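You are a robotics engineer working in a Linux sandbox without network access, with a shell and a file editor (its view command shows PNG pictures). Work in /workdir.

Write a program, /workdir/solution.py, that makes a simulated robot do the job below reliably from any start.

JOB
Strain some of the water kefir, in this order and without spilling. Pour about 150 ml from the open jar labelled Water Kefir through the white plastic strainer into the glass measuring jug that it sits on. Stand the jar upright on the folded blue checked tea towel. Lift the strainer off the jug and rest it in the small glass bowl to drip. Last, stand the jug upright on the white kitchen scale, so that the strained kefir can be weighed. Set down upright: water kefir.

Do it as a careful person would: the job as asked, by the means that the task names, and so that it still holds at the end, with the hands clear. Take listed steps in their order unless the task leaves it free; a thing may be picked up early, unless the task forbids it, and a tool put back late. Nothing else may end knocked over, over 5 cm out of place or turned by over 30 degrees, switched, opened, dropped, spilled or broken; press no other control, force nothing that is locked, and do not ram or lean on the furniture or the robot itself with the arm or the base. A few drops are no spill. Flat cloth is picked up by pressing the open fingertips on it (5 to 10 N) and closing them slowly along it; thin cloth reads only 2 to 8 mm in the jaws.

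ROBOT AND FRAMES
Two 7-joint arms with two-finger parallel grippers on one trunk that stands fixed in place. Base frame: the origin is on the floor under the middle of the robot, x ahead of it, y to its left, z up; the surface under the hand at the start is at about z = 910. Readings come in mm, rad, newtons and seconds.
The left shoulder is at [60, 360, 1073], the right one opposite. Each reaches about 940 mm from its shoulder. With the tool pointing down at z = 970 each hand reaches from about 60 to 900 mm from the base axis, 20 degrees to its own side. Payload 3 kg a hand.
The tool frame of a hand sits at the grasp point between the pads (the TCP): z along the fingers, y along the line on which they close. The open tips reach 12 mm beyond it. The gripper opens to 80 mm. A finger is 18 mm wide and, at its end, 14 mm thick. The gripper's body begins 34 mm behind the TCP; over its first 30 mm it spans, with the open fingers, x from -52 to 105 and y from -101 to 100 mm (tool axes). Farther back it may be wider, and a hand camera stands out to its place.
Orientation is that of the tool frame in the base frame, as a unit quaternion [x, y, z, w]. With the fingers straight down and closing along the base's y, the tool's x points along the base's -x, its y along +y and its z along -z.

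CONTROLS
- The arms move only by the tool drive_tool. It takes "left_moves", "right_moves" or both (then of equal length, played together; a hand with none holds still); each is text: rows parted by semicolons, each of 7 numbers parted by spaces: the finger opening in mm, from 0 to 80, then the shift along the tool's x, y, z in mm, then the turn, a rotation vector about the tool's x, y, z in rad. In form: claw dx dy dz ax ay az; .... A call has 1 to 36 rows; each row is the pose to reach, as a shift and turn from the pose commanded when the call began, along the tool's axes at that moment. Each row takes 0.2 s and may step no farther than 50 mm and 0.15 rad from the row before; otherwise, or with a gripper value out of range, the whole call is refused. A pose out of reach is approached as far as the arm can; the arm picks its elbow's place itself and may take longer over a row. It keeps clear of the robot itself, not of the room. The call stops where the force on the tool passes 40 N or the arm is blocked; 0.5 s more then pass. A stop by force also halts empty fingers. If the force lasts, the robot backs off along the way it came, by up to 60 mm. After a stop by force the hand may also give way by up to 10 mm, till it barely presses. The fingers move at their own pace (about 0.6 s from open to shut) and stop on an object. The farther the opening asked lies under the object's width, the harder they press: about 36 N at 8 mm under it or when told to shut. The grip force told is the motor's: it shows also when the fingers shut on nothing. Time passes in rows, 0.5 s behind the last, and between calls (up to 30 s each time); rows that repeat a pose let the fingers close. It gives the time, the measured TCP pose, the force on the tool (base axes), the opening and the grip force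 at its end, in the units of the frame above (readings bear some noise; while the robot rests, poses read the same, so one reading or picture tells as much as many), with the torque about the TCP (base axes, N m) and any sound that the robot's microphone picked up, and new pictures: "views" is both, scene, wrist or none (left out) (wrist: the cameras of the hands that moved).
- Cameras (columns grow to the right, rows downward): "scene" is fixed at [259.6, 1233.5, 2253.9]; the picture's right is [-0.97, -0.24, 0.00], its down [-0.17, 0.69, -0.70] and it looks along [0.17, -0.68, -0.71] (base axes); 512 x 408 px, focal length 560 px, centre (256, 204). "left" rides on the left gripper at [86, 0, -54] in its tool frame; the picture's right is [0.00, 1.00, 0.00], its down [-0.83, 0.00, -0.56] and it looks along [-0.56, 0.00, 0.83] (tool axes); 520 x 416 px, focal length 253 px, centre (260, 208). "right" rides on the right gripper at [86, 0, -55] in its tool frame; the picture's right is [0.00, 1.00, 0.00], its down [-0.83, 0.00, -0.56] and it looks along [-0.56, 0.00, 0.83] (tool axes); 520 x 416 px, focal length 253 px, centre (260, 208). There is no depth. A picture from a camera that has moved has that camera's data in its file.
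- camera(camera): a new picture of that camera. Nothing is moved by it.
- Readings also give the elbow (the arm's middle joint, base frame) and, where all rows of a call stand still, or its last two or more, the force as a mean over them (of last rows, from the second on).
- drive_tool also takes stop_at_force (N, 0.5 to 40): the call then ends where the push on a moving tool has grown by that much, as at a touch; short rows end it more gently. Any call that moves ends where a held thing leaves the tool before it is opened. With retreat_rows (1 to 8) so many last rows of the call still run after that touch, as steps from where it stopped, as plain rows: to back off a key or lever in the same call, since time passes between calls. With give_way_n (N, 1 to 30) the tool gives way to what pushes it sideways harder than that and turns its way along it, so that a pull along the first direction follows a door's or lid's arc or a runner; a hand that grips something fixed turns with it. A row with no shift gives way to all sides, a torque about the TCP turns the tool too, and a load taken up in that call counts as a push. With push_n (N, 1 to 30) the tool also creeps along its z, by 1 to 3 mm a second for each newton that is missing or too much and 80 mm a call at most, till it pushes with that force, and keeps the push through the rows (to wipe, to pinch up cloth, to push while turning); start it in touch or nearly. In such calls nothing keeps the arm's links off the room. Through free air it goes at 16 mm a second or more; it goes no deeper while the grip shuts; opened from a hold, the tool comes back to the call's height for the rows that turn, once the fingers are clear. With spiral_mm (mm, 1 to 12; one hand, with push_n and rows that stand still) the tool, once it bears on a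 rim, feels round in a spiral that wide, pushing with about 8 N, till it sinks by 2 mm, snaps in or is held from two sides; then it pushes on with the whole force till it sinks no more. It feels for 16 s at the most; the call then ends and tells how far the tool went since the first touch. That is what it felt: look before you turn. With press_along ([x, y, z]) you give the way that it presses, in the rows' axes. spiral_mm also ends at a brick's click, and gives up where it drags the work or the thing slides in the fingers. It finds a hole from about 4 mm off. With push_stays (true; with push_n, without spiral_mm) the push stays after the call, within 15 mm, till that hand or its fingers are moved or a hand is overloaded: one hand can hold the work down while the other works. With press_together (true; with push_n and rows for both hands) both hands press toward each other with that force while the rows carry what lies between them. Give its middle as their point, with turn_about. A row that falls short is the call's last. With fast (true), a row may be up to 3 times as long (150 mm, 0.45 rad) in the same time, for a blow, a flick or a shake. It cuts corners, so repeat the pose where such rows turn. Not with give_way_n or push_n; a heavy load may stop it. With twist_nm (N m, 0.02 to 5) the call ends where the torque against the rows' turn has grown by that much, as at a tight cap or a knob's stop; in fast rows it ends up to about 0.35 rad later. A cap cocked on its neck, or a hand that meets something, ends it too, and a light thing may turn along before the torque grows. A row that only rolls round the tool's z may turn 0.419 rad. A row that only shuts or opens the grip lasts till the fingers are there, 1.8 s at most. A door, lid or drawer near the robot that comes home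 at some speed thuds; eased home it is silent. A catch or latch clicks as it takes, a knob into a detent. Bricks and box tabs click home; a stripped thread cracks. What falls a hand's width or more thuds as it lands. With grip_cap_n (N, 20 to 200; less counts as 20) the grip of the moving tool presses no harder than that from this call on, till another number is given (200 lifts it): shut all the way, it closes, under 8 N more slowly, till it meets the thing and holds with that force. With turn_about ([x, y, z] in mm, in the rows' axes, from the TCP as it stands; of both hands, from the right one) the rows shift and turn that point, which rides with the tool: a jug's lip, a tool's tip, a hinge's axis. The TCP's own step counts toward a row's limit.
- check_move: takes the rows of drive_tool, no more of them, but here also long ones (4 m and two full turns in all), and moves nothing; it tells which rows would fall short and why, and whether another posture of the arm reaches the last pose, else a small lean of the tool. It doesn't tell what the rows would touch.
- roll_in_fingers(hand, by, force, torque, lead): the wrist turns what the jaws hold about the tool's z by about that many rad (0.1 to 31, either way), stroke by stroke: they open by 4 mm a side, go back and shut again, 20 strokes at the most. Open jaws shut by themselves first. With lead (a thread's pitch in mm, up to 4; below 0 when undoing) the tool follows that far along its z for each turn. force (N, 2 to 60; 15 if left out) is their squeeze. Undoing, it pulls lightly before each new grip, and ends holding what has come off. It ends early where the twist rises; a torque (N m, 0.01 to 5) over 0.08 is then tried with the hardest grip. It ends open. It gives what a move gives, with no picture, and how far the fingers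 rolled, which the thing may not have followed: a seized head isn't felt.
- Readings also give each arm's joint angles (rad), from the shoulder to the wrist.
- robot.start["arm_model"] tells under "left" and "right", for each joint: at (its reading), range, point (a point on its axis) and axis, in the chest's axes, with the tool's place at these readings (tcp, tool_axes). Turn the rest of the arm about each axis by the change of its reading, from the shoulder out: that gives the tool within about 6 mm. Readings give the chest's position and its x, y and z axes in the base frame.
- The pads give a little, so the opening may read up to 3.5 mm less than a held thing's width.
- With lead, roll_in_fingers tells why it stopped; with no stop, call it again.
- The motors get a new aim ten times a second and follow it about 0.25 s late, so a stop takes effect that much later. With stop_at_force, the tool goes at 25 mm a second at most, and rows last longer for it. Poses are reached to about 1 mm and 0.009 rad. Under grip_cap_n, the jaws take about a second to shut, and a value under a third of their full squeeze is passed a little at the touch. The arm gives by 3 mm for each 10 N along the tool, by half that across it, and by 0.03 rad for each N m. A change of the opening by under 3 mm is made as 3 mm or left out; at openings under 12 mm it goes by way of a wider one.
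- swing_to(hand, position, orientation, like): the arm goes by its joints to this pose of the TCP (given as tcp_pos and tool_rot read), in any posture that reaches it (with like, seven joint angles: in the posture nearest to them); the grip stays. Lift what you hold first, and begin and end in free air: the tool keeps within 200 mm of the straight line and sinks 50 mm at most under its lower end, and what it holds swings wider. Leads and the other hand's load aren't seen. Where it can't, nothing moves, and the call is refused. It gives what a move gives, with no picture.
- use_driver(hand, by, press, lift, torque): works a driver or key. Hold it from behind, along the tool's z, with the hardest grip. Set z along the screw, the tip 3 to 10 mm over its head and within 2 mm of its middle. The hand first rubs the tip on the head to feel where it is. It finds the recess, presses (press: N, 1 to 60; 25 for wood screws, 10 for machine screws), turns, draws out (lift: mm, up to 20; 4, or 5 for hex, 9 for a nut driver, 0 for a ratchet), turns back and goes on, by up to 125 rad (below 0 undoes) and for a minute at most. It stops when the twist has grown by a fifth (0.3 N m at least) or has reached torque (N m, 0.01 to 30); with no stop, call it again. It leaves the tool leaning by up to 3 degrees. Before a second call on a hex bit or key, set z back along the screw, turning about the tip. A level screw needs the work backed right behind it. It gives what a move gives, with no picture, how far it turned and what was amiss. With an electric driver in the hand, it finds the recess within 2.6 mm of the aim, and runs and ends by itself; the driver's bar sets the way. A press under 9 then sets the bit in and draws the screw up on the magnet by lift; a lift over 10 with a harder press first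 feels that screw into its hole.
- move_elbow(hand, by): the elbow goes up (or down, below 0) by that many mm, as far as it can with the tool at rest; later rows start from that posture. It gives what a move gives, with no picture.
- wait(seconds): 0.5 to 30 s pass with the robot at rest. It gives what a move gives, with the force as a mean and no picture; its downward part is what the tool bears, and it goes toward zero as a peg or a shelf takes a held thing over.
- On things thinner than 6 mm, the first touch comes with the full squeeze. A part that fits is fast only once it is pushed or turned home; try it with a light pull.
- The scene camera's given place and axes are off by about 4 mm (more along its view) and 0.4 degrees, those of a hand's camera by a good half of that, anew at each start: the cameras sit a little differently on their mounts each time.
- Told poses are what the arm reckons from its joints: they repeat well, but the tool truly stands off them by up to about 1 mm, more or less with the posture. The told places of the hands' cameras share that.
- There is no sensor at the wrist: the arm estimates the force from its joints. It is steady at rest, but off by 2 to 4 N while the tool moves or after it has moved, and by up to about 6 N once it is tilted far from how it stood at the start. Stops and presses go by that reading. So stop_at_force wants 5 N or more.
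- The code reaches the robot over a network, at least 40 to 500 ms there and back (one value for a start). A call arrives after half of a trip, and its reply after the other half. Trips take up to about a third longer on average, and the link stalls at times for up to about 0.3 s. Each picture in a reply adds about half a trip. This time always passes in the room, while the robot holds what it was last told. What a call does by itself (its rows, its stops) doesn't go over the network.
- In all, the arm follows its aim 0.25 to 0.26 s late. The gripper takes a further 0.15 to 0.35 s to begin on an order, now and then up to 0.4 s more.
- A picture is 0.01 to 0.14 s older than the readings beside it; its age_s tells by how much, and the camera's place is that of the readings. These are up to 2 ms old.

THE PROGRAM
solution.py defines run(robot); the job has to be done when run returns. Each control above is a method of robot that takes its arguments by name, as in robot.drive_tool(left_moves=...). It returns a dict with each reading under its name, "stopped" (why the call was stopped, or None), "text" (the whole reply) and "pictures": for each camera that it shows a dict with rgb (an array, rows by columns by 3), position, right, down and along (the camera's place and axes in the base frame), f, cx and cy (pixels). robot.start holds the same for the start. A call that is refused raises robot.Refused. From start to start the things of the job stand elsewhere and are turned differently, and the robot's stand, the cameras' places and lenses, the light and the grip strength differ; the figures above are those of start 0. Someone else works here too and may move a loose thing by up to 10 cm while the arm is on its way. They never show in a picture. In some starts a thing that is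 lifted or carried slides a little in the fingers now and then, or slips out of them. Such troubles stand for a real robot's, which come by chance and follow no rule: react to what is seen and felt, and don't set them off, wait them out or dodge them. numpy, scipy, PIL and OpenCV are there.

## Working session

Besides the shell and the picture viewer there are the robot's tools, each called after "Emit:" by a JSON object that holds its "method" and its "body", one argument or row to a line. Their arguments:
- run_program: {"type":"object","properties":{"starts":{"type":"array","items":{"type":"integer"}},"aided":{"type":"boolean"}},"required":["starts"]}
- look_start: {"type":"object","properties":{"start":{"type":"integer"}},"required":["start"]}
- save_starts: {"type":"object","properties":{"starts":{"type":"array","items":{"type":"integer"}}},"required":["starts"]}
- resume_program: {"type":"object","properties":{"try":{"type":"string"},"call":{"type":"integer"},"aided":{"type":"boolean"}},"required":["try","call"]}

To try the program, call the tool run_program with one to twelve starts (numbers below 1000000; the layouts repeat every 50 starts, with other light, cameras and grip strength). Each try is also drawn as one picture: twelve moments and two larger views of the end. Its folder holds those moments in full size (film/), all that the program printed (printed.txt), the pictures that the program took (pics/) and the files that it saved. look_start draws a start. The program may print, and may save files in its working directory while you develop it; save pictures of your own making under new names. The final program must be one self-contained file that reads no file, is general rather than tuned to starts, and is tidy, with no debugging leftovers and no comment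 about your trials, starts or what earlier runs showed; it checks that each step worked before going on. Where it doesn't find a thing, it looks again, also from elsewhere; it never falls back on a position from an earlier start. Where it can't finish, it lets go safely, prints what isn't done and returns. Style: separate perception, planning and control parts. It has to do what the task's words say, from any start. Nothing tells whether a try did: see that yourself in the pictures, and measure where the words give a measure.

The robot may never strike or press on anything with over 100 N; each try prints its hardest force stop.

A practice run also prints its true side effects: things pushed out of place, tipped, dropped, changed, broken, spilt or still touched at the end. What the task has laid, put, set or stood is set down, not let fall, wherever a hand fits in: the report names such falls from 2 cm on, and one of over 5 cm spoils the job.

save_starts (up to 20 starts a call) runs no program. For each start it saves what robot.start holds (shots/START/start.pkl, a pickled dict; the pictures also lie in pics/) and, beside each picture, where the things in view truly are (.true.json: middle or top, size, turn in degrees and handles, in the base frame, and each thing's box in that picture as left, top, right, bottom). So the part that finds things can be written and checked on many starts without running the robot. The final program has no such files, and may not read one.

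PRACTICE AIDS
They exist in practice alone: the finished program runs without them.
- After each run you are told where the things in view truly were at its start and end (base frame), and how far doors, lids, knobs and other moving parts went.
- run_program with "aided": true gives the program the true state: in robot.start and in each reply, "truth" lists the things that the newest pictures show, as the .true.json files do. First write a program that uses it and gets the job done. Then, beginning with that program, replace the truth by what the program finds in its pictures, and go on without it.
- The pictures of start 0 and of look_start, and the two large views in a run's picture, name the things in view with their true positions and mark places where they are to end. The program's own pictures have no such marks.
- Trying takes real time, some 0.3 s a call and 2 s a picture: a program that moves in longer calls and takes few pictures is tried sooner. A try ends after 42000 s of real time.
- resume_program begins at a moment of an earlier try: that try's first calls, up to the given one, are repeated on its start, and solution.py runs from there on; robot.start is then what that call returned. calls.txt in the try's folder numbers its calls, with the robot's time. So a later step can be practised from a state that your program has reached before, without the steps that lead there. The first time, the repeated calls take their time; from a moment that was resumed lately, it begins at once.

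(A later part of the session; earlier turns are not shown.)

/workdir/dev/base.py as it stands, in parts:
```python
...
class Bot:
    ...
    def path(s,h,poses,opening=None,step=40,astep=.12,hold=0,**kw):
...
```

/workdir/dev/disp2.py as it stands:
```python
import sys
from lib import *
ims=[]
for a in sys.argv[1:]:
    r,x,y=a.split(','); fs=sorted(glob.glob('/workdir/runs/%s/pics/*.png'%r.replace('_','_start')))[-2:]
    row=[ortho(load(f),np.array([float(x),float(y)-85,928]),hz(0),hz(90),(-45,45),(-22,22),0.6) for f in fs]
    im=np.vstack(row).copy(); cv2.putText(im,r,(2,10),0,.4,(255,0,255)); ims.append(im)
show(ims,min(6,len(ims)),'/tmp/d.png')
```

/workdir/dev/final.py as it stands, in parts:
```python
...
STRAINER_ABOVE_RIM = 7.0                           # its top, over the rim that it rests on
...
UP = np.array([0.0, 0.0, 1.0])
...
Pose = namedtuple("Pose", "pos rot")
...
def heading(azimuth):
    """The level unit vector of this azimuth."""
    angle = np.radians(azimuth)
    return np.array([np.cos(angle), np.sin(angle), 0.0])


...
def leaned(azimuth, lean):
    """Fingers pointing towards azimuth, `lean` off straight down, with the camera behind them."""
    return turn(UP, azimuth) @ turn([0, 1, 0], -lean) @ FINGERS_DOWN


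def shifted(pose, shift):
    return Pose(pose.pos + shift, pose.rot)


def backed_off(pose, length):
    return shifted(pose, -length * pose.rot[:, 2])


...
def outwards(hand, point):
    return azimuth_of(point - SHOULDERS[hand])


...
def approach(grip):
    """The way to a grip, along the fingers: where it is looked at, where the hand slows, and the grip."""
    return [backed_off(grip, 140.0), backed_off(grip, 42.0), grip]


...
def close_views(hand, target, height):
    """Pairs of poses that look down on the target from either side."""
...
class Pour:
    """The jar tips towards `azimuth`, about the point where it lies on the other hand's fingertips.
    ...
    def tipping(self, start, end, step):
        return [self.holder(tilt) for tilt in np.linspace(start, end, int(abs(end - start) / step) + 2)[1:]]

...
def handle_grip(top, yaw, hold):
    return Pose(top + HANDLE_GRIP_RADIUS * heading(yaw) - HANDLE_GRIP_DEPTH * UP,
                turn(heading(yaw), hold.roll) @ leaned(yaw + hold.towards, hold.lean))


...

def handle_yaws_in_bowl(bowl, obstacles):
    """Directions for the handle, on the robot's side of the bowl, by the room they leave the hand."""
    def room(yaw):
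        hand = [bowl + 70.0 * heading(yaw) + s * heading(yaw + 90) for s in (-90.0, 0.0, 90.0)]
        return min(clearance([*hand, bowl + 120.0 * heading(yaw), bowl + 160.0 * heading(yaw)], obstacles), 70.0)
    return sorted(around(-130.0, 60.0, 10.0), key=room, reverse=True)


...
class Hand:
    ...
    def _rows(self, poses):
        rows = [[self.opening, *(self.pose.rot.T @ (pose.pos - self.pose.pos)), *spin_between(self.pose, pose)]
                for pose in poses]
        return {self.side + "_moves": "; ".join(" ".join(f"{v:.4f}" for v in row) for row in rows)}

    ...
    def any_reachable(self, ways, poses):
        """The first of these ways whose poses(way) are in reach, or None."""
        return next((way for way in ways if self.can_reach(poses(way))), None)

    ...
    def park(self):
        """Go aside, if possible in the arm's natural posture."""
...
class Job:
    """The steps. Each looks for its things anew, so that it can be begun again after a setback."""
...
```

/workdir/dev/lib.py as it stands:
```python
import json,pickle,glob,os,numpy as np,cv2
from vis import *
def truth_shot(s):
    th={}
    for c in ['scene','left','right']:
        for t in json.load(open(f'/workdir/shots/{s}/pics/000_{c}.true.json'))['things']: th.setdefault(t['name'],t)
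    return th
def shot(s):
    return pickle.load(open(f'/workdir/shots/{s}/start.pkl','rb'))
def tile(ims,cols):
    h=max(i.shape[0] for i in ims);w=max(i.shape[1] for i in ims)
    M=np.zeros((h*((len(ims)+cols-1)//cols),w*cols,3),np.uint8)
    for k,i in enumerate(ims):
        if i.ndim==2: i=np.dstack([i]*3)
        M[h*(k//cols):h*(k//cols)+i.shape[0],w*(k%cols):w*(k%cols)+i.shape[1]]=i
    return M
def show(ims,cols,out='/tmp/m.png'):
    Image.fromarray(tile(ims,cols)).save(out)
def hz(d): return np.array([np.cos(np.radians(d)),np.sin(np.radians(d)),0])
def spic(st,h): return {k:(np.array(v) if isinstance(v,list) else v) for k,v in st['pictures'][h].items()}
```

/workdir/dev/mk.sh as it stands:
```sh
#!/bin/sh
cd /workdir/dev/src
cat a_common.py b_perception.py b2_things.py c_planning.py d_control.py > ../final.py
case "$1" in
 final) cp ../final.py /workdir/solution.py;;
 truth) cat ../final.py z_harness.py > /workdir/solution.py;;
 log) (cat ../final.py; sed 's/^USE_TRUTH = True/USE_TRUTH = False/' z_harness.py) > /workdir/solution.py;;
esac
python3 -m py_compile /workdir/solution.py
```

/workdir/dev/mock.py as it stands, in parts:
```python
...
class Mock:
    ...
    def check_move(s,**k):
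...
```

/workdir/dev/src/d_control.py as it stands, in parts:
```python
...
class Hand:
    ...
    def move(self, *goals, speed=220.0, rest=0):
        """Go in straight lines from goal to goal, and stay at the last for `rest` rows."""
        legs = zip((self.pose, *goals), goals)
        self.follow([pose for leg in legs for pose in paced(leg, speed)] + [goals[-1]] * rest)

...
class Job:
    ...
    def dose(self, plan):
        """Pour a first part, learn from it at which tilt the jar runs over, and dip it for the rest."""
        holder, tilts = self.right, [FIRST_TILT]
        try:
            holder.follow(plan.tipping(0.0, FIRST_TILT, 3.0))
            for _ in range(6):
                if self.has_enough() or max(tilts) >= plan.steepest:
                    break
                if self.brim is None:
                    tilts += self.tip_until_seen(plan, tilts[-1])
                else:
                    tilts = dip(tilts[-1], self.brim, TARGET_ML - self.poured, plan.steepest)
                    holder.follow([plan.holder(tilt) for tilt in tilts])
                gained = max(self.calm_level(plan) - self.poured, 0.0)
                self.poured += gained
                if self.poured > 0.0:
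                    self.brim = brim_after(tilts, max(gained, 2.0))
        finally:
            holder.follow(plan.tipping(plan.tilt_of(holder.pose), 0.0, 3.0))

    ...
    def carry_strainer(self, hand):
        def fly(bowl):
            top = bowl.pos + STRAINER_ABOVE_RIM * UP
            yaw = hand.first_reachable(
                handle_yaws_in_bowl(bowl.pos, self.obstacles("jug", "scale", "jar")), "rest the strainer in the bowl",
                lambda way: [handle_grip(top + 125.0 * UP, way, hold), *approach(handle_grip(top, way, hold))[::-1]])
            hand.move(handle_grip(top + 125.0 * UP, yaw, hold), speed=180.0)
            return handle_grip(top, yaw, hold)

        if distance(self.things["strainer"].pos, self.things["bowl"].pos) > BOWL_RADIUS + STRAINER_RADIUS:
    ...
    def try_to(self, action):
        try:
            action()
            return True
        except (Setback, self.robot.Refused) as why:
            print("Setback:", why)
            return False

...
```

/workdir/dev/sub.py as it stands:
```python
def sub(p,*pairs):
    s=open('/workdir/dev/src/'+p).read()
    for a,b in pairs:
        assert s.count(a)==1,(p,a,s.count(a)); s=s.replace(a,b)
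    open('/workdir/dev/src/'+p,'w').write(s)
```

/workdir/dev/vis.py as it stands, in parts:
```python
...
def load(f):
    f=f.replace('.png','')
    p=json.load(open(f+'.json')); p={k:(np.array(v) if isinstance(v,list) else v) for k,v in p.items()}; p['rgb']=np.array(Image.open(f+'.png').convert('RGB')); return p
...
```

View /tmp/m.png

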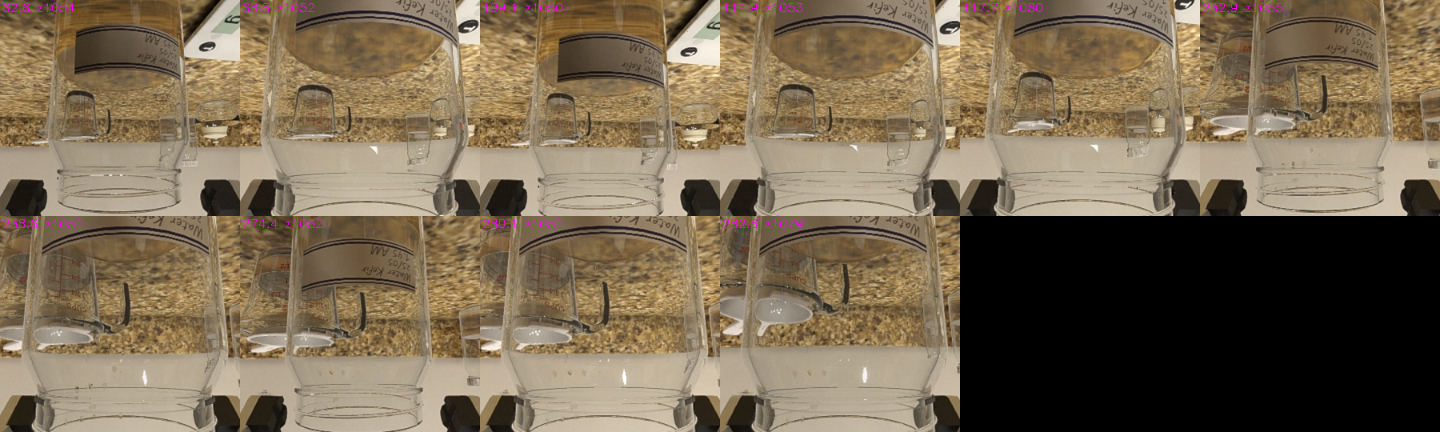

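```bash
cd /workdir/dev; export OMP_NUM_THREADS=1; cp final.py final_022.py; python3 - <<'E'
from sub import sub
sub('c_planning.py',('''def handle_yaws_in_bowl(bowl, obstacles):''','''def grip_over_bowl(bowl, yaw, hold, height=0.0):
    """The cup goes a little towards its tab, so that this comes to lie on the bowl's rim."""
    return handle_grip(bowl + (STRAINER_ABOVE_RIM + height) * UP - 5.0 * heading(yaw), yaw, hold)


def handle_yaws_in_bowl(bowl, obstacles):'''))
sub('d_control.py',('''            top = bowl.pos + STRAINER_ABOVE_RIM * UP
''',''),
('''                lambda way: [handle_grip(top + 125.0 * UP, way, hold), *approach(handle_grip(top, way, hold))[::-1]])
            hand.move(handle_grip(top + 125.0 * UP, yaw, hold), speed=180.0)
            return handle_grip(top, yaw, hold)
''','''                lambda way: [grip_over_bowl(bowl.pos, way, hold, 125.0),
                             *approach(grip_over_bowl(bowl.pos, way, hold))[::-1]])
            hand.move(grip_over_bowl(bowl.pos, yaw, hold, 125.0), speed=180.0)
            return grip_over_bowl(bowl.pos, yaw, hold)
'''),
('''        for _ in range(6):
            if self.try_to(step):''','''        for _ in range(8):
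            if self.try_to(step):'''))
E
./mk.sh final; python3 mock.py | awk '{print $5, $NF}' | sort | uniq -c; cmp final.py ../solution.py && echo same; awk 'length>120' final.py | wc -l; grep -n "#" ../solution.py | grep -v "====\|----" | cut -c1-140; grep -nE "open\(|pickle|truth|import " ../solution.py
```

```text
     30 YYY {}
same
0
17:# The things of the job, and geometry
21:WORK_AREA = (170.0, 920.0, -620.0, 620.0)          # x from, x to, y from, y to
28:STRAINER_ABOVE_RIM = 7.0                           # its top, over the rim that it rests on
31:PAN_OFFSET = 18.0                                  # from the scale's middle, away from the display
38:Found = namedtuple("Found", "pos yaw score")       # pos is the middle of the thing's top
95:# Perception
98:FINGERTIP_DROP = 0.27        # in a hand's picture the fingers begin this far below the middle, over f
185:Ring = namedtuple("Ring", "radius half_width drop contrast")   # it lies `drop` under the thing's top
440:# The finder, the least score that counts, the heights at which the thing's top may be (first
441:# that at the start, then that at the end) and how far above it a close look is taken.
451:MOVED = 16.0                                       # a thing seen this far off its place has been moved
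469:# Planning: each planner lists ways to do a move, the best first
476:FREE_HEIGHT = 1200.0                               # from here on, a hand passes over everything
477:HOVER = 26.0                                       # a glass is carried this far over what is under it
479:NECK_GRIP_LEAN, NECK_GRIP_DEPTH = 45.0, 4.5        # the TCP lies this far under the jar's rim
482:SLID_JUG_SAG = 32.0                                # how much lower the jug hangs by its rim
648:        lip = strainer + 25.0 * heading(azimuth) + 50.0 * UP     # the stream falls back from the lip
679:# A trickle clings to the glass and splashes, so the jar is either pouring briskly or not at all.
682:WEIR = 0.0055                                      # the flow, over the square of what stands above the lip
714:# How the fingers stand on the handle: towards its end (0) or towards the cup (180), how far they
715:# lean that way, and how far sideways.
779:# Control
786:# The opening with which a thing is approached, and the widths between which it reads in the jaws.
789:END_PLACES = {"jar": ("towel", 40.0), "strainer": ("bowl", 16.0), "jug": ("scale", 45.0)}   # and how near
799:        self.engaged = False                       # the fingers may be round something
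800:        self.load = None                           # the name of the thing in the jaws
801:        self.grip = self.grip_width = None         # the pose and the opening with which it was taken
802:        self.haven = None                          # a pose at which it can be set down safely
891:        light = self.load == "strainer"            # too light to be felt as it comes to rest
955:        self.first_sag = None                      # of the jar's rim, when the fingers had just shut
956:        self.empty_jug = None                      # a side view from before the pour
958:        self.brim = None                           # the tilt at which the jar runs over
7:from collections import namedtuple
8:from itertools import combinations, cycle, dropwhile, groupby, islice
10:import cv2
11:import numpy as np
12:from scipy.ndimage import gaussian_filter1d, maximum_filter
13:from scipy.optimize import minimize
14:from scipy.spatial.transform import Rotation
883:    def is_forced_open(self):
1257:        if hand.is_forced_open():
1265:            return SLID_JUG_SAG if hand.is_forced_open() else 0.0
```

Emit:
{"method": "run_program", "body": {
  "starts": [41,42,43,44,45],
  "aided": false
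}}

```text
start 41: the program ran to its end; ended at 273 s after 244 calls; force stops 0; side effects: none; picture: runs/023_start41/film.png
truly, at the start (base frame, mm): water kefir jar middle [587.0, 168.0, 994.0], turned 152.0 degrees; glass measuring jug middle [708.0, -36.0, 958.0], turned 60.0 degrees; folded tea towel middle [334.0, -373.0, 918.0], turned -46.0 degrees; white plastic strainer middle [741.0, -85.0, 996.0], turned -40.0 degrees; small glass bowl middle [755.0, 171.0, 939.0], turned 2.0 degrees; kitchen scale pan top [370.0, 228.0, 928.0], turned 0.0 degrees; white jar lid middle [890.0, 310.0, 1073.0], turned -82.0 degrees; cotton string middle [692.0, -225.0, 911.0]; muslin jar cover middle [630.0, -390.0, 910.0], its own corners [[535.0, -328.0, 910.0], [568.0, -485.0, 910.0], [725.0, -452.0, 910.0], [692.0, -295.0, 910.0]], 100% lying open; sugar water jar middle [890.0, 310.0, 994.0], turned -82.0 degrees
truly, at the end (base frame, mm): water kefir jar middle [332.0, -367.0, 1011.0], turned 93.0 degrees; glass measuring jug middle [375.0, 245.0, 976.0], turned 61.0 degrees; folded tea towel middle [334.0, -373.0, 918.0], turned -46.0 degrees; white plastic strainer middle [706.0, 180.0, 958.0], turned 170.0 degrees; small glass bowl middle [756.0, 171.0, 939.0], turned 2.0 degrees; kitchen scale pan top [370.0, 228.0, 928.0], turned 0.0 degrees; dial middle [560.0, 590.0, 958.0], turned to 0.0 degrees (shut 0.0, open 355.0); kitchen timer middle [560.0, 590.0, 927.0], turned -80.0 degrees
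truly, parts that move: kitchen scale tare button slides from 0 (shut) to 2 (open) mm: -0 at the start, -0 to -0 on the way, -0 at the end; kettle lid turns from 0 (shut) to 82 (open) degrees: -0 at the start, -0 to -0 on the way, -0 at the end; dial turns from 0 (shut) to 355 (open) degrees: 0 at the start, 0 to 0 on the way, 0 at the end; kettle switch turns from 0 (shut) to 14 (open) degrees: 0 at the start, 0 to 0 on the way, 0 at the end
The jug holds about 151 ml. Done.

start 42: the program ran to its end; ended at 296 s after 227 calls; force stops 0; side effects: none; picture: runs/023_start42/film.png
truly, at the start (base frame, mm): water kefir jar middle [530.0, -59.0, 994.0], turned -94.0 degrees; glass measuring jug middle [708.0, 14.0, 958.0], turned 60.0 degrees; folded tea towel middle [378.0, -389.0, 918.0], turned 162.0 degrees; white plastic strainer middle [741.0, -35.0, 996.0], turned -40.0 degrees; small glass bowl middle [680.0, 331.0, 939.0], turned -105.0 degrees; kitchen scale pan top [370.0, 278.0, 928.0], turned 0.0 degrees; white jar lid middle [890.0, 360.0, 1073.0], turned -82.0 degrees; kitchen scale tare button middle [425.0, 174.0, 929.0], slid to -0.0 (shut 0.0, open 2.0); sugar water jar middle [890.0, 360.0, 994.0], turned -82.0 degrees; kitchen scale middle [370.0, 260.0, 919.0], turned 0.0 degrees; cotton string middle [692.0, -174.0, 911.0]; muslin jar cover middle [630.0, -340.0, 910.0], its own corners [[535.0, -278.0, 910.0], [568.0, -435.0, 910.0], [725.0, -402.0, 910.0], [692.0, -245.0, 910.0]], 100% lying open; dial middle [560.0, 640.0, 958.0], turned to 0.0 degrees (shut 0.0, open 355.0); sugar bowl lid middle [900.0, 490.0, 986.0], turned -90.0 degrees
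truly, at the end (base frame, mm): water kefir jar middle [377.0, -392.0, 1011.0], turned -64.0 degrees; glass measuring jug middle [376.0, 296.0, 976.0], turned 65.0 degrees; folded tea towel middle [378.0, -389.0, 918.0], turned 162.0 degrees; white plastic strainer middle [649.0, 295.0, 958.0], turned -129.0 degrees; small glass bowl middle [681.0, 332.0, 939.0], turned -106.0 degrees; kitchen scale pan top [370.0, 278.0, 928.0], turned 0.0 degrees; dial middle [560.0, 640.0, 958.0], turned to 0.0 degrees (shut 0.0, open 355.0); wooden spoon middle [320.0, -700.0, 918.0], turned -90.0 degrees; kitchen timer middle [560.0, 640.0, 927.0], turned -80.0 degrees
truly, parts that move: kitchen scale tare button slides from 0 (shut) to 2 (open) mm: -0 at the start, -0 to -0 on the way, -0 at the end; dial turns from 0 (shut) to 355 (open) degrees: 0 at the start, 0 to 0 on the way, 0 at the end; kettle lid turns from 0 (shut) to 82 (open) degrees: -0 at the start, -0 to -0 on the way, -0 at the end; kettle switch turns from 0 (shut) to 14 (open) degrees: 0 at the start, 0 to 0 on the way, 0 at the end
Setback: the left hand was held up: out of reach
The jug holds about 146 ml. Done.

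start 43: the program ran to its end; ended at 249 s after 530 calls; force stops 0; side effects: none; picture: runs/023_start43/film.png
truly, at the start (base frame, mm): water kefir jar middle [526.0, -55.0, 994.0], turned 13.0 degrees; glass measuring jug middle [808.0, 14.0, 958.0], turned 60.0 degrees; folded tea towel middle [433.0, -263.0, 918.0], turned 26.0 degrees; white plastic strainer middle [841.0, -35.0, 996.0], turned -40.0 degrees; small glass bowl middle [829.0, 286.0, 939.0], turned 156.0 degrees; kitchen scale pan top [470.0, 278.0, 928.0], turned 0.0 degrees; kitchen scale middle [470.0, 260.0, 919.0], turned 0.0 degrees; kitchen scale tare button middle [525.0, 174.0, 929.0], slid to -0.0 (shut 0.0, open 2.0)
truly, at the end (base frame, mm): water kefir jar middle [526.0, -55.0, 994.0], turned 13.0 degrees; glass measuring jug middle [808.0, 14.0, 958.0], turned 60.0 degrees; folded tea towel middle [433.0, -263.0, 918.0], turned 26.0 degrees; white plastic strainer middle [841.0, -35.0, 996.0], turned -40.0 degrees; small glass bowl middle [829.0, 286.0, 939.0], turned 156.0 degrees; kitchen scale pan top [470.0, 278.0, 928.0], turned 0.0 degrees; wooden spoon middle [420.0, -700.0, 918.0], turned -90.0 degrees
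truly, parts that move: kitchen scale tare button slides from 0 (shut) to 2 (open) mm: -0 at the start, -0 to -0 on the way, -0 at the end
Setback: there is no way to pour that both hands reach
Setback: there is no way to pour that both hands reach
Setback: there is no way to pour that both hands reach
Setback: there is no way to pour that both hands reach
Setback: there is no way to pour that both hands reach
Setback: there is no way to pour that both hands reach
Setback: there is no way to pour that both hands reach
Setback: there is no way to pour that both hands reach
The jug holds about 0 ml. Not done: pour the kefir through the strainer; stand the jar on the towel; rest the strainer in the bowl; stand the jug on the scale; get about 150 ml into the jug

start 44: the program ran to its end; ended at 295 s after 213 calls; force stops 0; side effects: none; picture: runs/023_start44/film.png
truly, at the start (base frame, mm): water kefir jar middle [428.0, -76.0, 994.0], turned -9.0 degrees; glass measuring jug middle [658.0, 64.0, 958.0], turned 60.0 degrees; folded tea towel middle [273.0, -341.0, 918.0], turned -23.0 degrees; white plastic strainer middle [691.0, 15.0, 996.0], turned -40.0 degrees; small glass bowl middle [609.0, 355.0, 939.0], turned 163.0 degrees; kitchen scale pan top [320.0, 328.0, 928.0], turned 0.0 degrees; white jar lid middle [840.0, 410.0, 1073.0], turned -82.0 degrees; kitchen scale tare button middle [375.0, 224.0, 929.0], slid to -0.0 (shut 0.0, open 2.0); cotton string middle [642.0, -125.0, 911.0]; kitchen scale middle [320.0, 310.0, 919.0], turned 0.0 degrees; muslin jar cover middle [580.0, -290.0, 910.0], its own corners [[485.0, -228.0, 910.0], [518.0, -385.0, 910.0], [675.0, -352.0, 910.0], [642.0, -195.0, 910.0]], 100% lying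 open; sugar water jar middle [840.0, 410.0, 994.0], turned -82.0 degrees
truly, at the end (base frame, mm): water kefir jar middle [270.0, -340.0, 1011.0], turned 50.0 degrees; glass measuring jug middle [330.0, 342.0, 976.0], turned 31.0 degrees; folded tea towel middle [273.0, -341.0, 918.0], turned -23.0 degrees; white plastic strainer middle [576.0, 317.0, 958.0], turned -130.0 degrees; small glass bowl middle [609.0, 355.0, 939.0], turned 163.0 degrees; kitchen scale pan top [320.0, 328.0, 928.0], turned 0.0 degrees; wooden spoon middle [270.0, -650.0, 918.0], turned -90.0 degrees; kitchen scale middle [320.0, 310.0, 919.0], turned 0.0 degrees; spoon middle [530.0, -650.0, 919.0], turned 82.0 degrees; kitchen timer middle [510.0, 690.0, 927.0], turned -80.0 degrees
truly, parts that move: kitchen scale tare button slides from 0 (shut) to 2 (open) mm: -0 at the start, -0 to -0 on the way, -0 at the end; dial turns from 0 (shut) to 355 (open) degrees: 0 at the start, 0 to 0 on the way, 0 at the end; kettle lid turns from 0 (shut) to 82 (open) degrees: -0 at the start, -0 to -0 on the way, -0 at the end
The jug holds about 155 ml. Done.

start 45: the program ran to its end; ended at 338 s after 220 calls; force stops 0; side effects: none; picture: runs/023_start45/film.png
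truly, at the start (base frame, mm): water kefir jar middle [499.0, -54.0, 994.0], turned 40.0 degrees; glass measuring jug middle [708.0, 14.0, 958.0], turned 60.0 degrees; folded tea towel middle [344.0, -290.0, 918.0], turned 30.0 degrees; white plastic strainer middle [741.0, -35.0, 996.0], turned -40.0 degrees; small glass bowl middle [706.0, 395.0, 939.0], turned 41.0 degrees; kitchen scale pan top [370.0, 278.0, 928.0], turned 0.0 degrees; kitchen scale middle [370.0, 260.0, 919.0], turned 0.0 degrees; kitchen scale tare button middle [425.0, 174.0, 929.0], slid to -0.0 (shut 0.0, open 2.0); dial middle [560.0, 640.0, 958.0], turned to 0.0 degrees (shut 0.0, open 355.0); cotton string middle [692.0, -174.0, 911.0]; white jar lid middle [890.0, 360.0, 1073.0], turned -82.0 degrees; kitchen timer middle [560.0, 640.0, 927.0], turned -80.0 degrees
truly, at the end (base frame, mm): water kefir jar middle [347.0, -292.0, 1011.0], turned -2.0 degrees; glass measuring jug middle [373.0, 287.0, 976.0], turned 48.0 degrees; folded tea towel middle [344.0, -290.0, 918.0], turned 30.0 degrees; white plastic strainer middle [676.0, 356.0, 958.0], turned -129.0 degrees; small glass bowl middle [707.0, 395.0, 939.0], turned 42.0 degrees; kitchen scale pan top [370.0, 278.0, 928.0], turned 0.0 degrees; dial middle [560.0, 640.0, 958.0], turned to 0.0 degrees (shut 0.0, open 355.0); wooden spoon middle [320.0, -700.0, 918.0], turned -90.0 degrees; kitchen timer middle [560.0, 640.0, 927.0], turned -80.0 degrees
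truly, parts that move: kitchen scale tare button slides from 0 (shut) to 2 (open) mm: -0 at the start, -0 to -0 on the way, -0 at the end; dial turns from 0 (shut) to 355 (open) degrees: 0 at the start, 0 to 0 on the way, 0 at the end; kettle lid turns from 0 (shut) to 82 (open) degrees: -0 at the start, -0 to -0 on the way, -0 at the end; kettle switch turns from 0 (shut) to 14 (open) degrees: 0 at the start, 0 to 0 on the way, 0 at the end
The jug holds about 148 ml. Done.
```

```bash
cd /workdir/dev; export OMP_NUM_THREADS=1; cp final.py final_023.py; python3 disp2.py 023_41,370,210 023_42,370,260 023_44,320,310 023_45,370,260
python3 - <<'E'
from lib import *
r='023_start42'
calls=[l.split() for l in open('/workdir/runs/%s/calls.txt'%r)]
fs=iter(sorted(glob.glob('/workdir/runs/%s/pics/*.png'%r),key=os.path.basename)[3:])
for c in calls:
    if c[-1]=='camera':
        f=next(fs); 
        if float(c[1])>125: print('\n',c[0],c[1],os.path.basename(f),load(f)['position'].round(),end=' ')
    elif float(c[1])>125: print(c[-1][0],end='')
E
cat > x_reach.py <<'E'

def run(robot):
    job=Job(robot); R,L=job.right,job.left; L.park()
    S0=np.array([800.,-1.,1013.])
    R.move(R.any_reachable(close_views('right',S0,260.),list)[1])
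    seen=set()
    def ok(h,poses):
        t=robot.check_move(**h._rows(poses))['text']
        if 'fall short' in t and len(seen)<3 and h.side+str(len(poses)) not in seen: seen.add(h.side+str(len(poses))); print('   TEXT',h.side,t[:420])
        return 'fall short' not in t
    for S in (S0,S0+[0,50,0]):
        for az in (-72,-64,-60,-56,-52,-48,-44):
            p=Pour(S,az,86.); top=next((t for t in (86,80,74) if ok(R,p.tipping(0,t,20))),0)
            res=[]
            for off in (62,54):
                rot=leaned(az-off,70.); prop=Pose(p.pivot-rot@np.array([-9.,-13.,12.]),rot); inw=-heading(outwards('left',prop.pos))
                res.append(''.join('-Y'[ok(L,w)] for w in ([shifted(backed_off(prop,50),150*UP),backed_off(prop,30),prop],[shifted(backed_off(prop,30),120*UP+60*inw),backed_off(prop,20),prop])))
            print(S[:2],az,'holder',top,'prop',res)
E
cat final.py x_reach.py > ../solution.py
```

```text
dcd
 109 129.3 128_left.png [ 375.  208. 1377.] ddsddcdcd
 119 147.8 140_right.png [ 358. -356. 1306.] d
 121 149.4 142_right.png [ 351. -426. 1306.] scd
 125 156.7 147_left.png [ 663.  371. 1239.] d
 127 158.4 149_left.png [ 660.  301. 1239.] ccdscd
 134 167.6 157_left.png [ 663.  370. 1239.] d
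 136 169.3 160_left.png [ 661.  300. 1240.] cccdcccccccd
 149 175.3 173_left.png [ 622.   84. 1274.] d
 151 177.0 175_left.png [ 588.   23. 1274.] cd
 154 179.3 179_left.png [ 659.   41. 1168.] dddddcdcd
 164 201.9 191_right.png [ 678.  -26. 1249.] dddsddcdcd
 175 226.2 204_left.png [ 666.  375. 1237.] d
 177 227.9 206_left.png [ 664.  304. 1237.] cccdcd
 184 233.1 213_left.png [ 364.  301. 1308.] d
 186 234.8 215_left.png [ 343.  234. 1308.] cccccccd
 195 239.5 225_left.png [ 622.   84. 1237.] d
 197 241.1 227_left.png [ 588.   23. 1237.] cd
 200 246.0 230_left.png [ 678.  113. 1173.] ddddcddddcd
 212 268.3 244_right.png [ 372.  -66. 1328.] ddsddcdcd
 222 288.1 255_left.png [ 363.  318. 1259.] d
 224 289.7 257_left.png [ 347.  250. 1259.] cds
```

View /tmp/d.png

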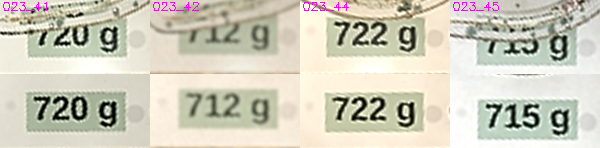

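Emit:
{"method": "run_program", "body": {
  "starts": [43],
  "aided": true
}}

```text
start 43: the program ran to its end; ended at 27 s after 88 calls; force stops 0; side effects: none; picture: runs/024_start43/film.png
truly, at the start (base frame, mm): water kefir jar middle [526.0, -55.0, 994.0], turned 13.0 degrees; glass measuring jug middle [808.0, 14.0, 958.0], turned 60.0 degrees; folded tea towel middle [433.0, -263.0, 918.0], turned 26.0 degrees; white plastic strainer middle [841.0, -35.0, 996.0], turned -40.0 degrees; small glass bowl middle [829.0, 286.0, 939.0], turned 156.0 degrees; kitchen scale pan top [470.0, 278.0, 928.0], turned 0.0 degrees; kitchen scale middle [470.0, 260.0, 919.0], turned 0.0 degrees; kitchen scale tare button middle [525.0, 174.0, 929.0], slid to -0.0 (shut 0.0, open 2.0)
truly, at the end (base frame, mm): water kefir jar middle [526.0, -55.0, 994.0], turned 13.0 degrees; glass measuring jug middle [808.0, 14.0, 958.0], turned 60.0 degrees; folded tea towel middle [433.0, -263.0, 918.0], turned 26.0 degrees; white plastic strainer middle [841.0, -35.0, 996.0], turned -40.0 degrees; small glass bowl middle [829.0, 286.0, 939.0], turned 156.0 degrees; kitchen scale pan top [470.0, 278.0, 928.0], turned 0.0 degrees; cotton string middle [792.0, -175.0, 911.0]; muslin jar cover middle [730.0, -340.0, 910.0], its own corners [[635.0, -279.0, 910.0], [668.0, -435.0, 910.0], [825.0, -402.0, 910.0], [792.0, -245.0, 910.0]], 100% lying open
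truly, parts that move: kitchen scale tare button slides from 0 (shut) to 2 (open) mm: -0 at the start, -0 to -0 on the way, -0 at the end
   TEXT left left hand would fall short: row 1, 2, 3 (row 1: the arm is stretched; short by 147.0 mm and 0.559 rad; no clear posture reaches the last pose from here)
[800.  -1.] -72 holder 86 prop ['--', '--']
[800.  -1.] -64 holder 86 prop ['--', '--']
[800.  -1.] -60 holder 86 prop ['--', '--']
[800.  -1.] -56 holder 86 prop ['--', '-Y']
[800.  -1.] -52 holder 86 prop ['--', 'YY']
[800.  -1.] -48 holder 86 prop ['-Y', 'YY']
[800.  -1.] -44 holder 86 prop ['YY', 'YY']
   TEXT right right hand would fall short: row 1, 2 (row 1: the arm is stretched; short by 53.0 mm and 0.262 rad; another posture of the arm reaches the last pose)
   TEXT right right hand would fall short: row 1, 2 (row 1: the arm is stretched; short by 51.0 mm and 0.244 rad; another posture of the arm reaches the last pose)
[800.  49.] -72 holder 0 prop ['--', '--']
[800.  49.] -64 holder 74 prop ['--', '--']
[800.  49.] -60 holder 86 prop ['--', '--']
[800.  49.] -56 holder 86 prop ['--', '-Y']
[800.  49.] -52 holder 86 prop ['--', '-Y']
[800.  49.] -48 holder 86 prop ['-Y', 'YY']
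[800.  49.] -44 holder 0 prop ['YY', 'YY']
```

```bash
cd /workdir/dev; ./mk.sh final; wc -l src/*.py ../solution.py; cat src/c_planning.py
```

```text
    92 src/a_common.py
   160 src/b2_things.py
   214 src/b_perception.py
   310 src/c_planning.py
   547 src/d_control.py
    69 src/z_harness.py
  1323 ../solution.py
  2715 total

# ======================================================================================
# Planning: each planner lists ways to do a move, the best first
# ======================================================================================

CAMERA_IN_TOOL = np.array([86.0, 0.0, -54.5])
SHOULDERS = {"left": np.array([60.0, 360.0, 1073.0]), "right": np.array([60.0, -360.0, 1073.0])}

ROW_SECONDS = 0.2
FREE_HEIGHT = 1200.0                               # from here on, a hand passes over everything
HOVER = 26.0                                       # a glass is carried this far over what is under it

NECK_GRIP_LEAN, NECK_GRIP_DEPTH = 45.0, 4.5        # the TCP lies this far under the jar's rim
HANDLE_GRIP_RADIUS, HANDLE_GRIP_DEPTH = 83.0, 4.0
RIM_GRIP_RADIUS, RIM_GRIP_DEPTH, JUG_FLARE = 53.6, 28.0, 6.0
SLID_JUG_SAG = 32.0                                # how much lower the jug hangs by its rim


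def side_of(hand):
    return 1.0 if hand == "left" else -1.0


def outwards(hand, point):
    return azimuth_of(point - SHOULDERS[hand])


def around(azimuth, most, step=15.0):
    """Azimuths in the order of their distance from this one."""
    offsets = np.arange(-most, most + step / 2, step)
    return [azimuth + offset for offset in sorted(offsets, key=abs)]


def paced(way, speed):
    """Poses, one a row, along a way, easing in and out; speed is the top one in mm/s."""
    lengths = [max(np.linalg.norm(end.pos - start.pos), 320.0 * np.linalg.norm(spin_between(start, end)), 0.001)
               for start, end in zip(way, way[1:])]
    marks = np.cumsum([0.0, *lengths])
    count = int(np.ceil(marks[-1] * np.pi / 2 / (ROW_SECONDS * speed)))
    gone = marks[-1] * (1 - np.cos(np.pi * np.arange(1, count) / count)) / 2
    places = np.interp(gone, marks, np.arange(len(way)))
    return [between(way[int(place)], way[int(place) + 1], place % 1.0) for place in places] + [way[-1]]


def park_pose(hand):
    return Pose(np.array([340.0, 520.0 * side_of(hand), 1300.0]), FINGERS_DOWN)


def ways_up(hand, pose):
    """Paths from low down to the free height, the farther drawn in the less the arm has to stretch."""
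    inwards = -heading(outwards(hand, pose.pos))
    for length in (0.0, 50.0, 100.0, 160.0):
        above = shifted(pose, min(60.0, FREE_HEIGHT - pose.pos[2]) * UP + 0.2 * length * inwards)
        yield [above, Pose(at_height(pose.pos + length * inwards, FREE_HEIGHT), pose.rot)]


def approach(grip):
    """The way to a grip, along the fingers: where it is looked at, where the hand slows, and the grip."""
    return [backed_off(grip, 140.0), backed_off(grip, 42.0), grip]


def view_pose(target, azimuth, back, height):
    """The camera `back` from the target and `height` over it, the target well clear of the fingers."""
    rot = leaned(azimuth, np.degrees(np.arctan2(back, height)) - 20.0)
    return Pose(target - back * heading(azimuth) + height * UP - rot @ CAMERA_IN_TOOL, rot)


def survey_poses(hand, shift):
    stations = ((370.0, 120.0, 130.0), (630.0, 120.0, 130.0), (760.0, 140.0, 230.0), (600.0, 340.0, 130.0))
    return [view_pose(np.array([x + shift, (y + shift) * side_of(hand), COUNTER]), 0.0, back, 450.0)
            for x, y, back in stations]


def close_views(hand, target, height):
    """Pairs of poses that look down on the target from either side."""
    for back in (20.0, 60.0, 110.0, 170.0):
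        for azimuth in around(outwards(hand, target), 30.0, 30.0):
            aside = 35.0 * heading(azimuth + 90)
            pose = view_pose(target, azimuth, back, height)
            yield [shifted(pose, aside), shifted(pose, -aside)]


def hand_spine(pose):
    """Points along the hand, from the fingers to the wrist, and its camera."""
    return np.array([pose.pos - k * pose.rot[:, 2] for k in (0.0, 70.0, 140.0, 210.0)]
                    + [pose.pos + pose.rot @ CAMERA_IN_TOOL])


def arm_spine(pose, elbow):
    return np.vstack([hand_spine(pose), np.linspace(backed_off(pose, 240.0).pos, elbow, 6)])


def watch_poses(hand, target, back, height, taken):
    """Poses that look at the target from the hand's own side, away from the points that the other arm takes."""
    for farther in (0.0, 70.0, 140.0, 210.0):
        for azimuth in around(-90.0 * side_of(hand), 45.0):
            pose = view_pose(target, azimuth, back + farther, height)
            if np.linalg.norm(hand_spine(pose)[:, None] - taken, axis=2).min() > 190.0:
                yield [pose]


def clearance(points, obstacles):
    """The least gap, seen from above, between points and obstacles."""
    return min((distance(point, centre) - radius for point in points for centre, radius, _ in obstacles),
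               default=np.inf)


def footprint(name, thing):
    """Obstacles (centre, radius, top) that cover a thing."""
    circles = {"jar": [(0, 0, JAR_RADIUS)],
               "bowl": [(0, 0, BOWL_RADIUS)],
               "jug": [(0, 0, JUG_RADIUS), (JUG_HANDLE_REACH - 20, 0, 22), (-55, 0, 18)],
               "strainer": [(0, 0, STRAINER_TAB_REACH)] + [(along, 0, 16) for along in (80, 105, 130, 155)],
               "scale": [(along, across, 66) for along in (-55, 0, 55) for across in (-30, 30)],
               "towel": [(0, 0, 100)]}[name]
    return [(thing.pos + along * heading(thing.yaw) + across * heading(thing.yaw + 90), radius, thing.pos[2])
            for along, across, radius in circles]


def feet_in_hand(name, thing, grip):
    """The circles (centre in the tool frame, radius) of a held thing's footprint, at the height of its foot."""
    return [(grip.rot.T @ (centre - HEIGHTS[name] * UP - grip.pos), radius)
            for centre, radius, _ in footprint(name, thing)]


def carry_path(start, end, feet, obstacles, floor):
    """Poses that take a glass to over its place. It could slip out, so it goes round things rather than over them."""
    parts = np.linspace(0.0, 1.0, 26)
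    straight = [between(start, end, part) for part in parts]
    leftwards = heading(azimuth_of(end.pos - start.pos) + 90)
    centres, radii, tops = map(np.array, zip(*obstacles))

    def ground(pose):
        gaps = [np.linalg.norm((centres - pose.pos - pose.rot @ foot)[:, :2], axis=1) - radii - radius
                for foot, radius in feet]
        return tops[np.min(gaps, axis=0) < 20.0].max(initial=floor)

    def arc(aside):
        way = [shifted(pose, aside * np.sin(np.pi * part) * leftwards) for pose, part in zip(straight, parts)]
        grounds = [ground(pose) for pose in way]
        heights = [max(z - distance(pose.pos, there.pos) for there, z in zip(way, grounds)) for pose in way]
        return [Pose(at_height(pose.pos, z + HOVER - (start.rot @ feet[0][0])[2]), pose.rot)
                for pose, z in zip(way, heights)]

    def cost(way):
        near_edge = min(pose.pos[0] for pose in way) < min(start.pos[0], end.pos[0], WORK_AREA[0] + 120.0) - 1.0
        detour = max(distance(pose.pos, direct.pos) for pose, direct in zip(way, straight))
        return near_edge, np.mean([pose.pos[2] for pose in way]) + 0.03 * detour

    return min(map(arc, around(0.0, 175.0, 25.0)), key=cost)


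# ---- The jar ----------------------------------------------------------------------------

def neck_grip(rim, azimuth):
    return Pose(rim - NECK_GRIP_DEPTH * UP - heading(azimuth), leaned(azimuth, NECK_GRIP_LEAN))


def rim_in_grip(pose):
    return pose.pos + NECK_GRIP_DEPTH * UP + heading(azimuth_of(pose.rot[:, 2]))


def neck_approach(rim, azimuth):
    """Above the jar, level with its neck but short of it, and round the neck."""
    grip = neck_grip(rim, azimuth)
    short = shifted(grip, -38.0 * heading(azimuth))
    return [shifted(short, 100.0 * UP - 20.0 * heading(azimuth)), short, grip]


class Pour:
    """The jar tips towards `azimuth`, about the point where it lies on the other hand's fingertips.

    The fingers hold the neck slantwise, which keeps them out of the stream. They then can't stop
    the jar from swinging between them, so the prop meets its side square to that swing.
    """

    def __init__(self, strainer, azimuth, steepest):
        self.strainer, self.steepest = strainer, steepest
        self.axis = heading(azimuth + 90)
        self.grip_azimuth = azimuth + 45
        rim_from_pivot = 138.0 * UP - JAR_RADIUS * heading(azimuth + 48)
        lip_from_pivot = rim_from_pivot + 38.0 * heading(azimuth)
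        lip = strainer + 25.0 * heading(azimuth) + 50.0 * UP     # the stream falls back from the lip
        self.pivot = lip - turn(self.axis, 72.0) @ lip_from_pivot
        self.rim = self.pivot + rim_from_pivot
        rot = leaned(azimuth - 62, 70.0)
        prop = Pose(self.pivot - rot @ np.array([-9.0, -13.0, 12.0]), rot)
        self.prop_approach = [shifted(backed_off(prop, 50.0), 150.0 * UP), backed_off(prop, 30.0), prop]

    def holder(self, tilt):
        upright, tip = neck_grip(self.rim, self.grip_azimuth), turn(self.axis, tilt)
        return Pose(self.pivot + tip @ (upright.pos - self.pivot), tip @ upright.rot)

    def tilt_of(self, pose):
        return np.degrees(Rotation.from_matrix(pose.rot @ self.holder(0.0).rot.T).magnitude())

    def tipping(self, start, end, step):
        return [self.holder(tilt) for tilt in np.linspace(start, end, int(abs(end - start) / step) + 2)[1:]]

    def whole_sweep(self):
        return self.tipping(0.0, self.steepest, 20.0)

    def gap(self, obstacles):
        """The room for the prop's camera, which hangs low, and for standing the jar down here."""
        cameras = [pose.pos + pose.rot @ CAMERA_IN_TOOL for pose in self.prop_approach]
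        return min(clearance(cameras, obstacles) - 22.0, clearance([self.rim], obstacles) - JAR_RADIUS)


def pours(strainer, obstacles):
    ways = [Pour(strainer, azimuth, steepest) for steepest in (86.0, 80.0) for azimuth in around(-36.0, 60.0, 4.0)]
    return [way for way in ways if way.gap(obstacles) > 8.0]


# A trickle clings to the glass and splashes, so the jar is either pouring briskly or not at all.
FIRST_TILT, TILT_STEP, TILT_BACK = 56.0, 2.2, 8.0
ML_PER_DEGREE, BRISK_ML_PER_SECOND, CLOSE_ENOUGH_ML = 21.0, 25.0, 9.0
WEIR = 0.0055                                      # the flow, over the square of what stands above the lip


def outflow(tilts, brim):
    """The millilitres that these tilts, one a row, pour from a jar that runs over at the tilt `brim`."""
    poured = 0.0
    for tilt in tilts:
        excess = max(ML_PER_DEGREE * (tilt - brim) - poured, 0.0)
        poured += excess - excess / (1.0 + WEIR * excess * ROW_SECONDS)
    return poured


def brim_after(tilts, poured):
    """The tilt at which the jar runs over now that these tilts have poured so much."""
    return min(np.arange(FIRST_TILT - 20.0, max(tilts), 0.05),
               key=lambda brim: abs(outflow(tilts, brim) - poured)) + poured / ML_PER_DEGREE


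def dip(start, brim, amount, steepest):
    """The tilts, one a row, of a brisk dip of the jar that pours this amount."""
    rows = max(2, int(amount / BRISK_ML_PER_SECOND / ROW_SECONDS))

    def tilts(over):
        first, last = np.minimum(brim + over + np.array([0.0, 0.8 * amount / ML_PER_DEGREE]), steepest)
        return np.concatenate([np.linspace(start, first, 4)[1:-1], np.linspace(first, last, rows),
                               np.linspace(last, last - TILT_BACK, 4)[1:]])

    return min(map(tilts, np.arange(0.0, 6.0, 0.05)), key=lambda way: abs(outflow(way, brim) - amount))


# ---- The strainer -----------------------------------------------------------------------

# How the fingers stand on the handle: towards its end (0) or towards the cup (180), how far they
# lean that way, and how far sideways.
Hold = namedtuple("Hold", "towards lean roll")
CARRYING_HOLDS = [Hold(0, 18, 0), Hold(0, 24, 0), Hold(0, 30, 0), Hold(180, 20, 0), Hold(180, 35, 0)]
SWINGING_HOLDS = [Hold(0, lean, roll) for roll in (0, 15, -15) for lean in (18, 5)] + CARRYING_HOLDS[1:]


def handle_grip(top, yaw, hold):
    return Pose(top + HANDLE_GRIP_RADIUS * heading(yaw) - HANDLE_GRIP_DEPTH * UP,
                turn(heading(yaw), hold.roll) @ leaned(yaw + hold.towards, hold.lean))


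def handle_swings(strainer, towards):
    """(hold, angle) by which to swing the handle round to an azimuth, or else part of the way."""
    sweep = (towards - strainer.yaw + 180.0) % 360.0 - 180.0
    angles = [sweep + slack for slack in around(0.0, 40.0, 20.0)] + [sweep / 2, sweep / 4]
    return [(hold, angle) for angle in angles for hold in SWINGING_HOLDS]


def swing_path(strainer, hold, angle):
    return [handle_grip(strainer.pos, strainer.yaw + part, hold)
            for part in np.linspace(0.0, angle, int(abs(angle) / 8.0) + 2)]


def grip_over_bowl(bowl, yaw, hold, height=0.0):
    """The cup goes a little towards its tab, so that this comes to lie on the bowl's rim."""
    return handle_grip(bowl + (STRAINER_ABOVE_RIM + height) * UP - 5.0 * heading(yaw), yaw, hold)


def handle_yaws_in_bowl(bowl, obstacles):
    """Directions for the handle, on the robot's side of the bowl, by the room they leave the hand."""
    def room(yaw):
        hand = [bowl + 70.0 * heading(yaw) + s * heading(yaw + 90) for s in (-90.0, 0.0, 90.0)]
        return min(clearance([*hand, bowl + 120.0 * heading(yaw), bowl + 160.0 * heading(yaw)], obstacles), 70.0)
    return sorted(around(-130.0, 60.0, 10.0), key=room, reverse=True)


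# ---- The jug ----------------------------------------------------------------------------

def rim_grip(rim, azimuth, sense):
    """A pinch on the jug's wall at this azimuth, the camera on one side of it or the other."""
    return Pose(rim + RIM_GRIP_RADIUS * heading(azimuth) - RIM_GRIP_DEPTH * UP,
                turn(heading(azimuth + 90), JUG_FLARE) @ leaned(azimuth + 90.0 * sense, 0.0))


def rim_grips(hand, jug):
    """(azimuth, sense) of pinches that keep off the handle and the spout, the nearest first."""
    ways = [(jug.yaw + side * offset, sense)
            for side in (1, -1) for offset in (90.0, 105.0, 75.0, 120.0) for sense in (1, -1)]
    ahead = outwards(hand, jug.pos)
    return sorted(ways, key=lambda way: (angle_between(way[0], ahead + 180) > 90,
                                         angle_between(way[0] + 90.0 * way[1], ahead) > 90))


def jug_spins(rim, yaw, obstacles):
    """Angles by which to turn the jug on its way, first those that leave its handle room."""
    return sorted(around(0.0, 105.0),
                  key=lambda spin: clearance([rim + JUG_HANDLE_REACH * heading(yaw + spin)], obstacles) < 40.0)


def pan_of(scale):
    return scale.pos + PAN_OFFSET * heading(scale.yaw)
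```

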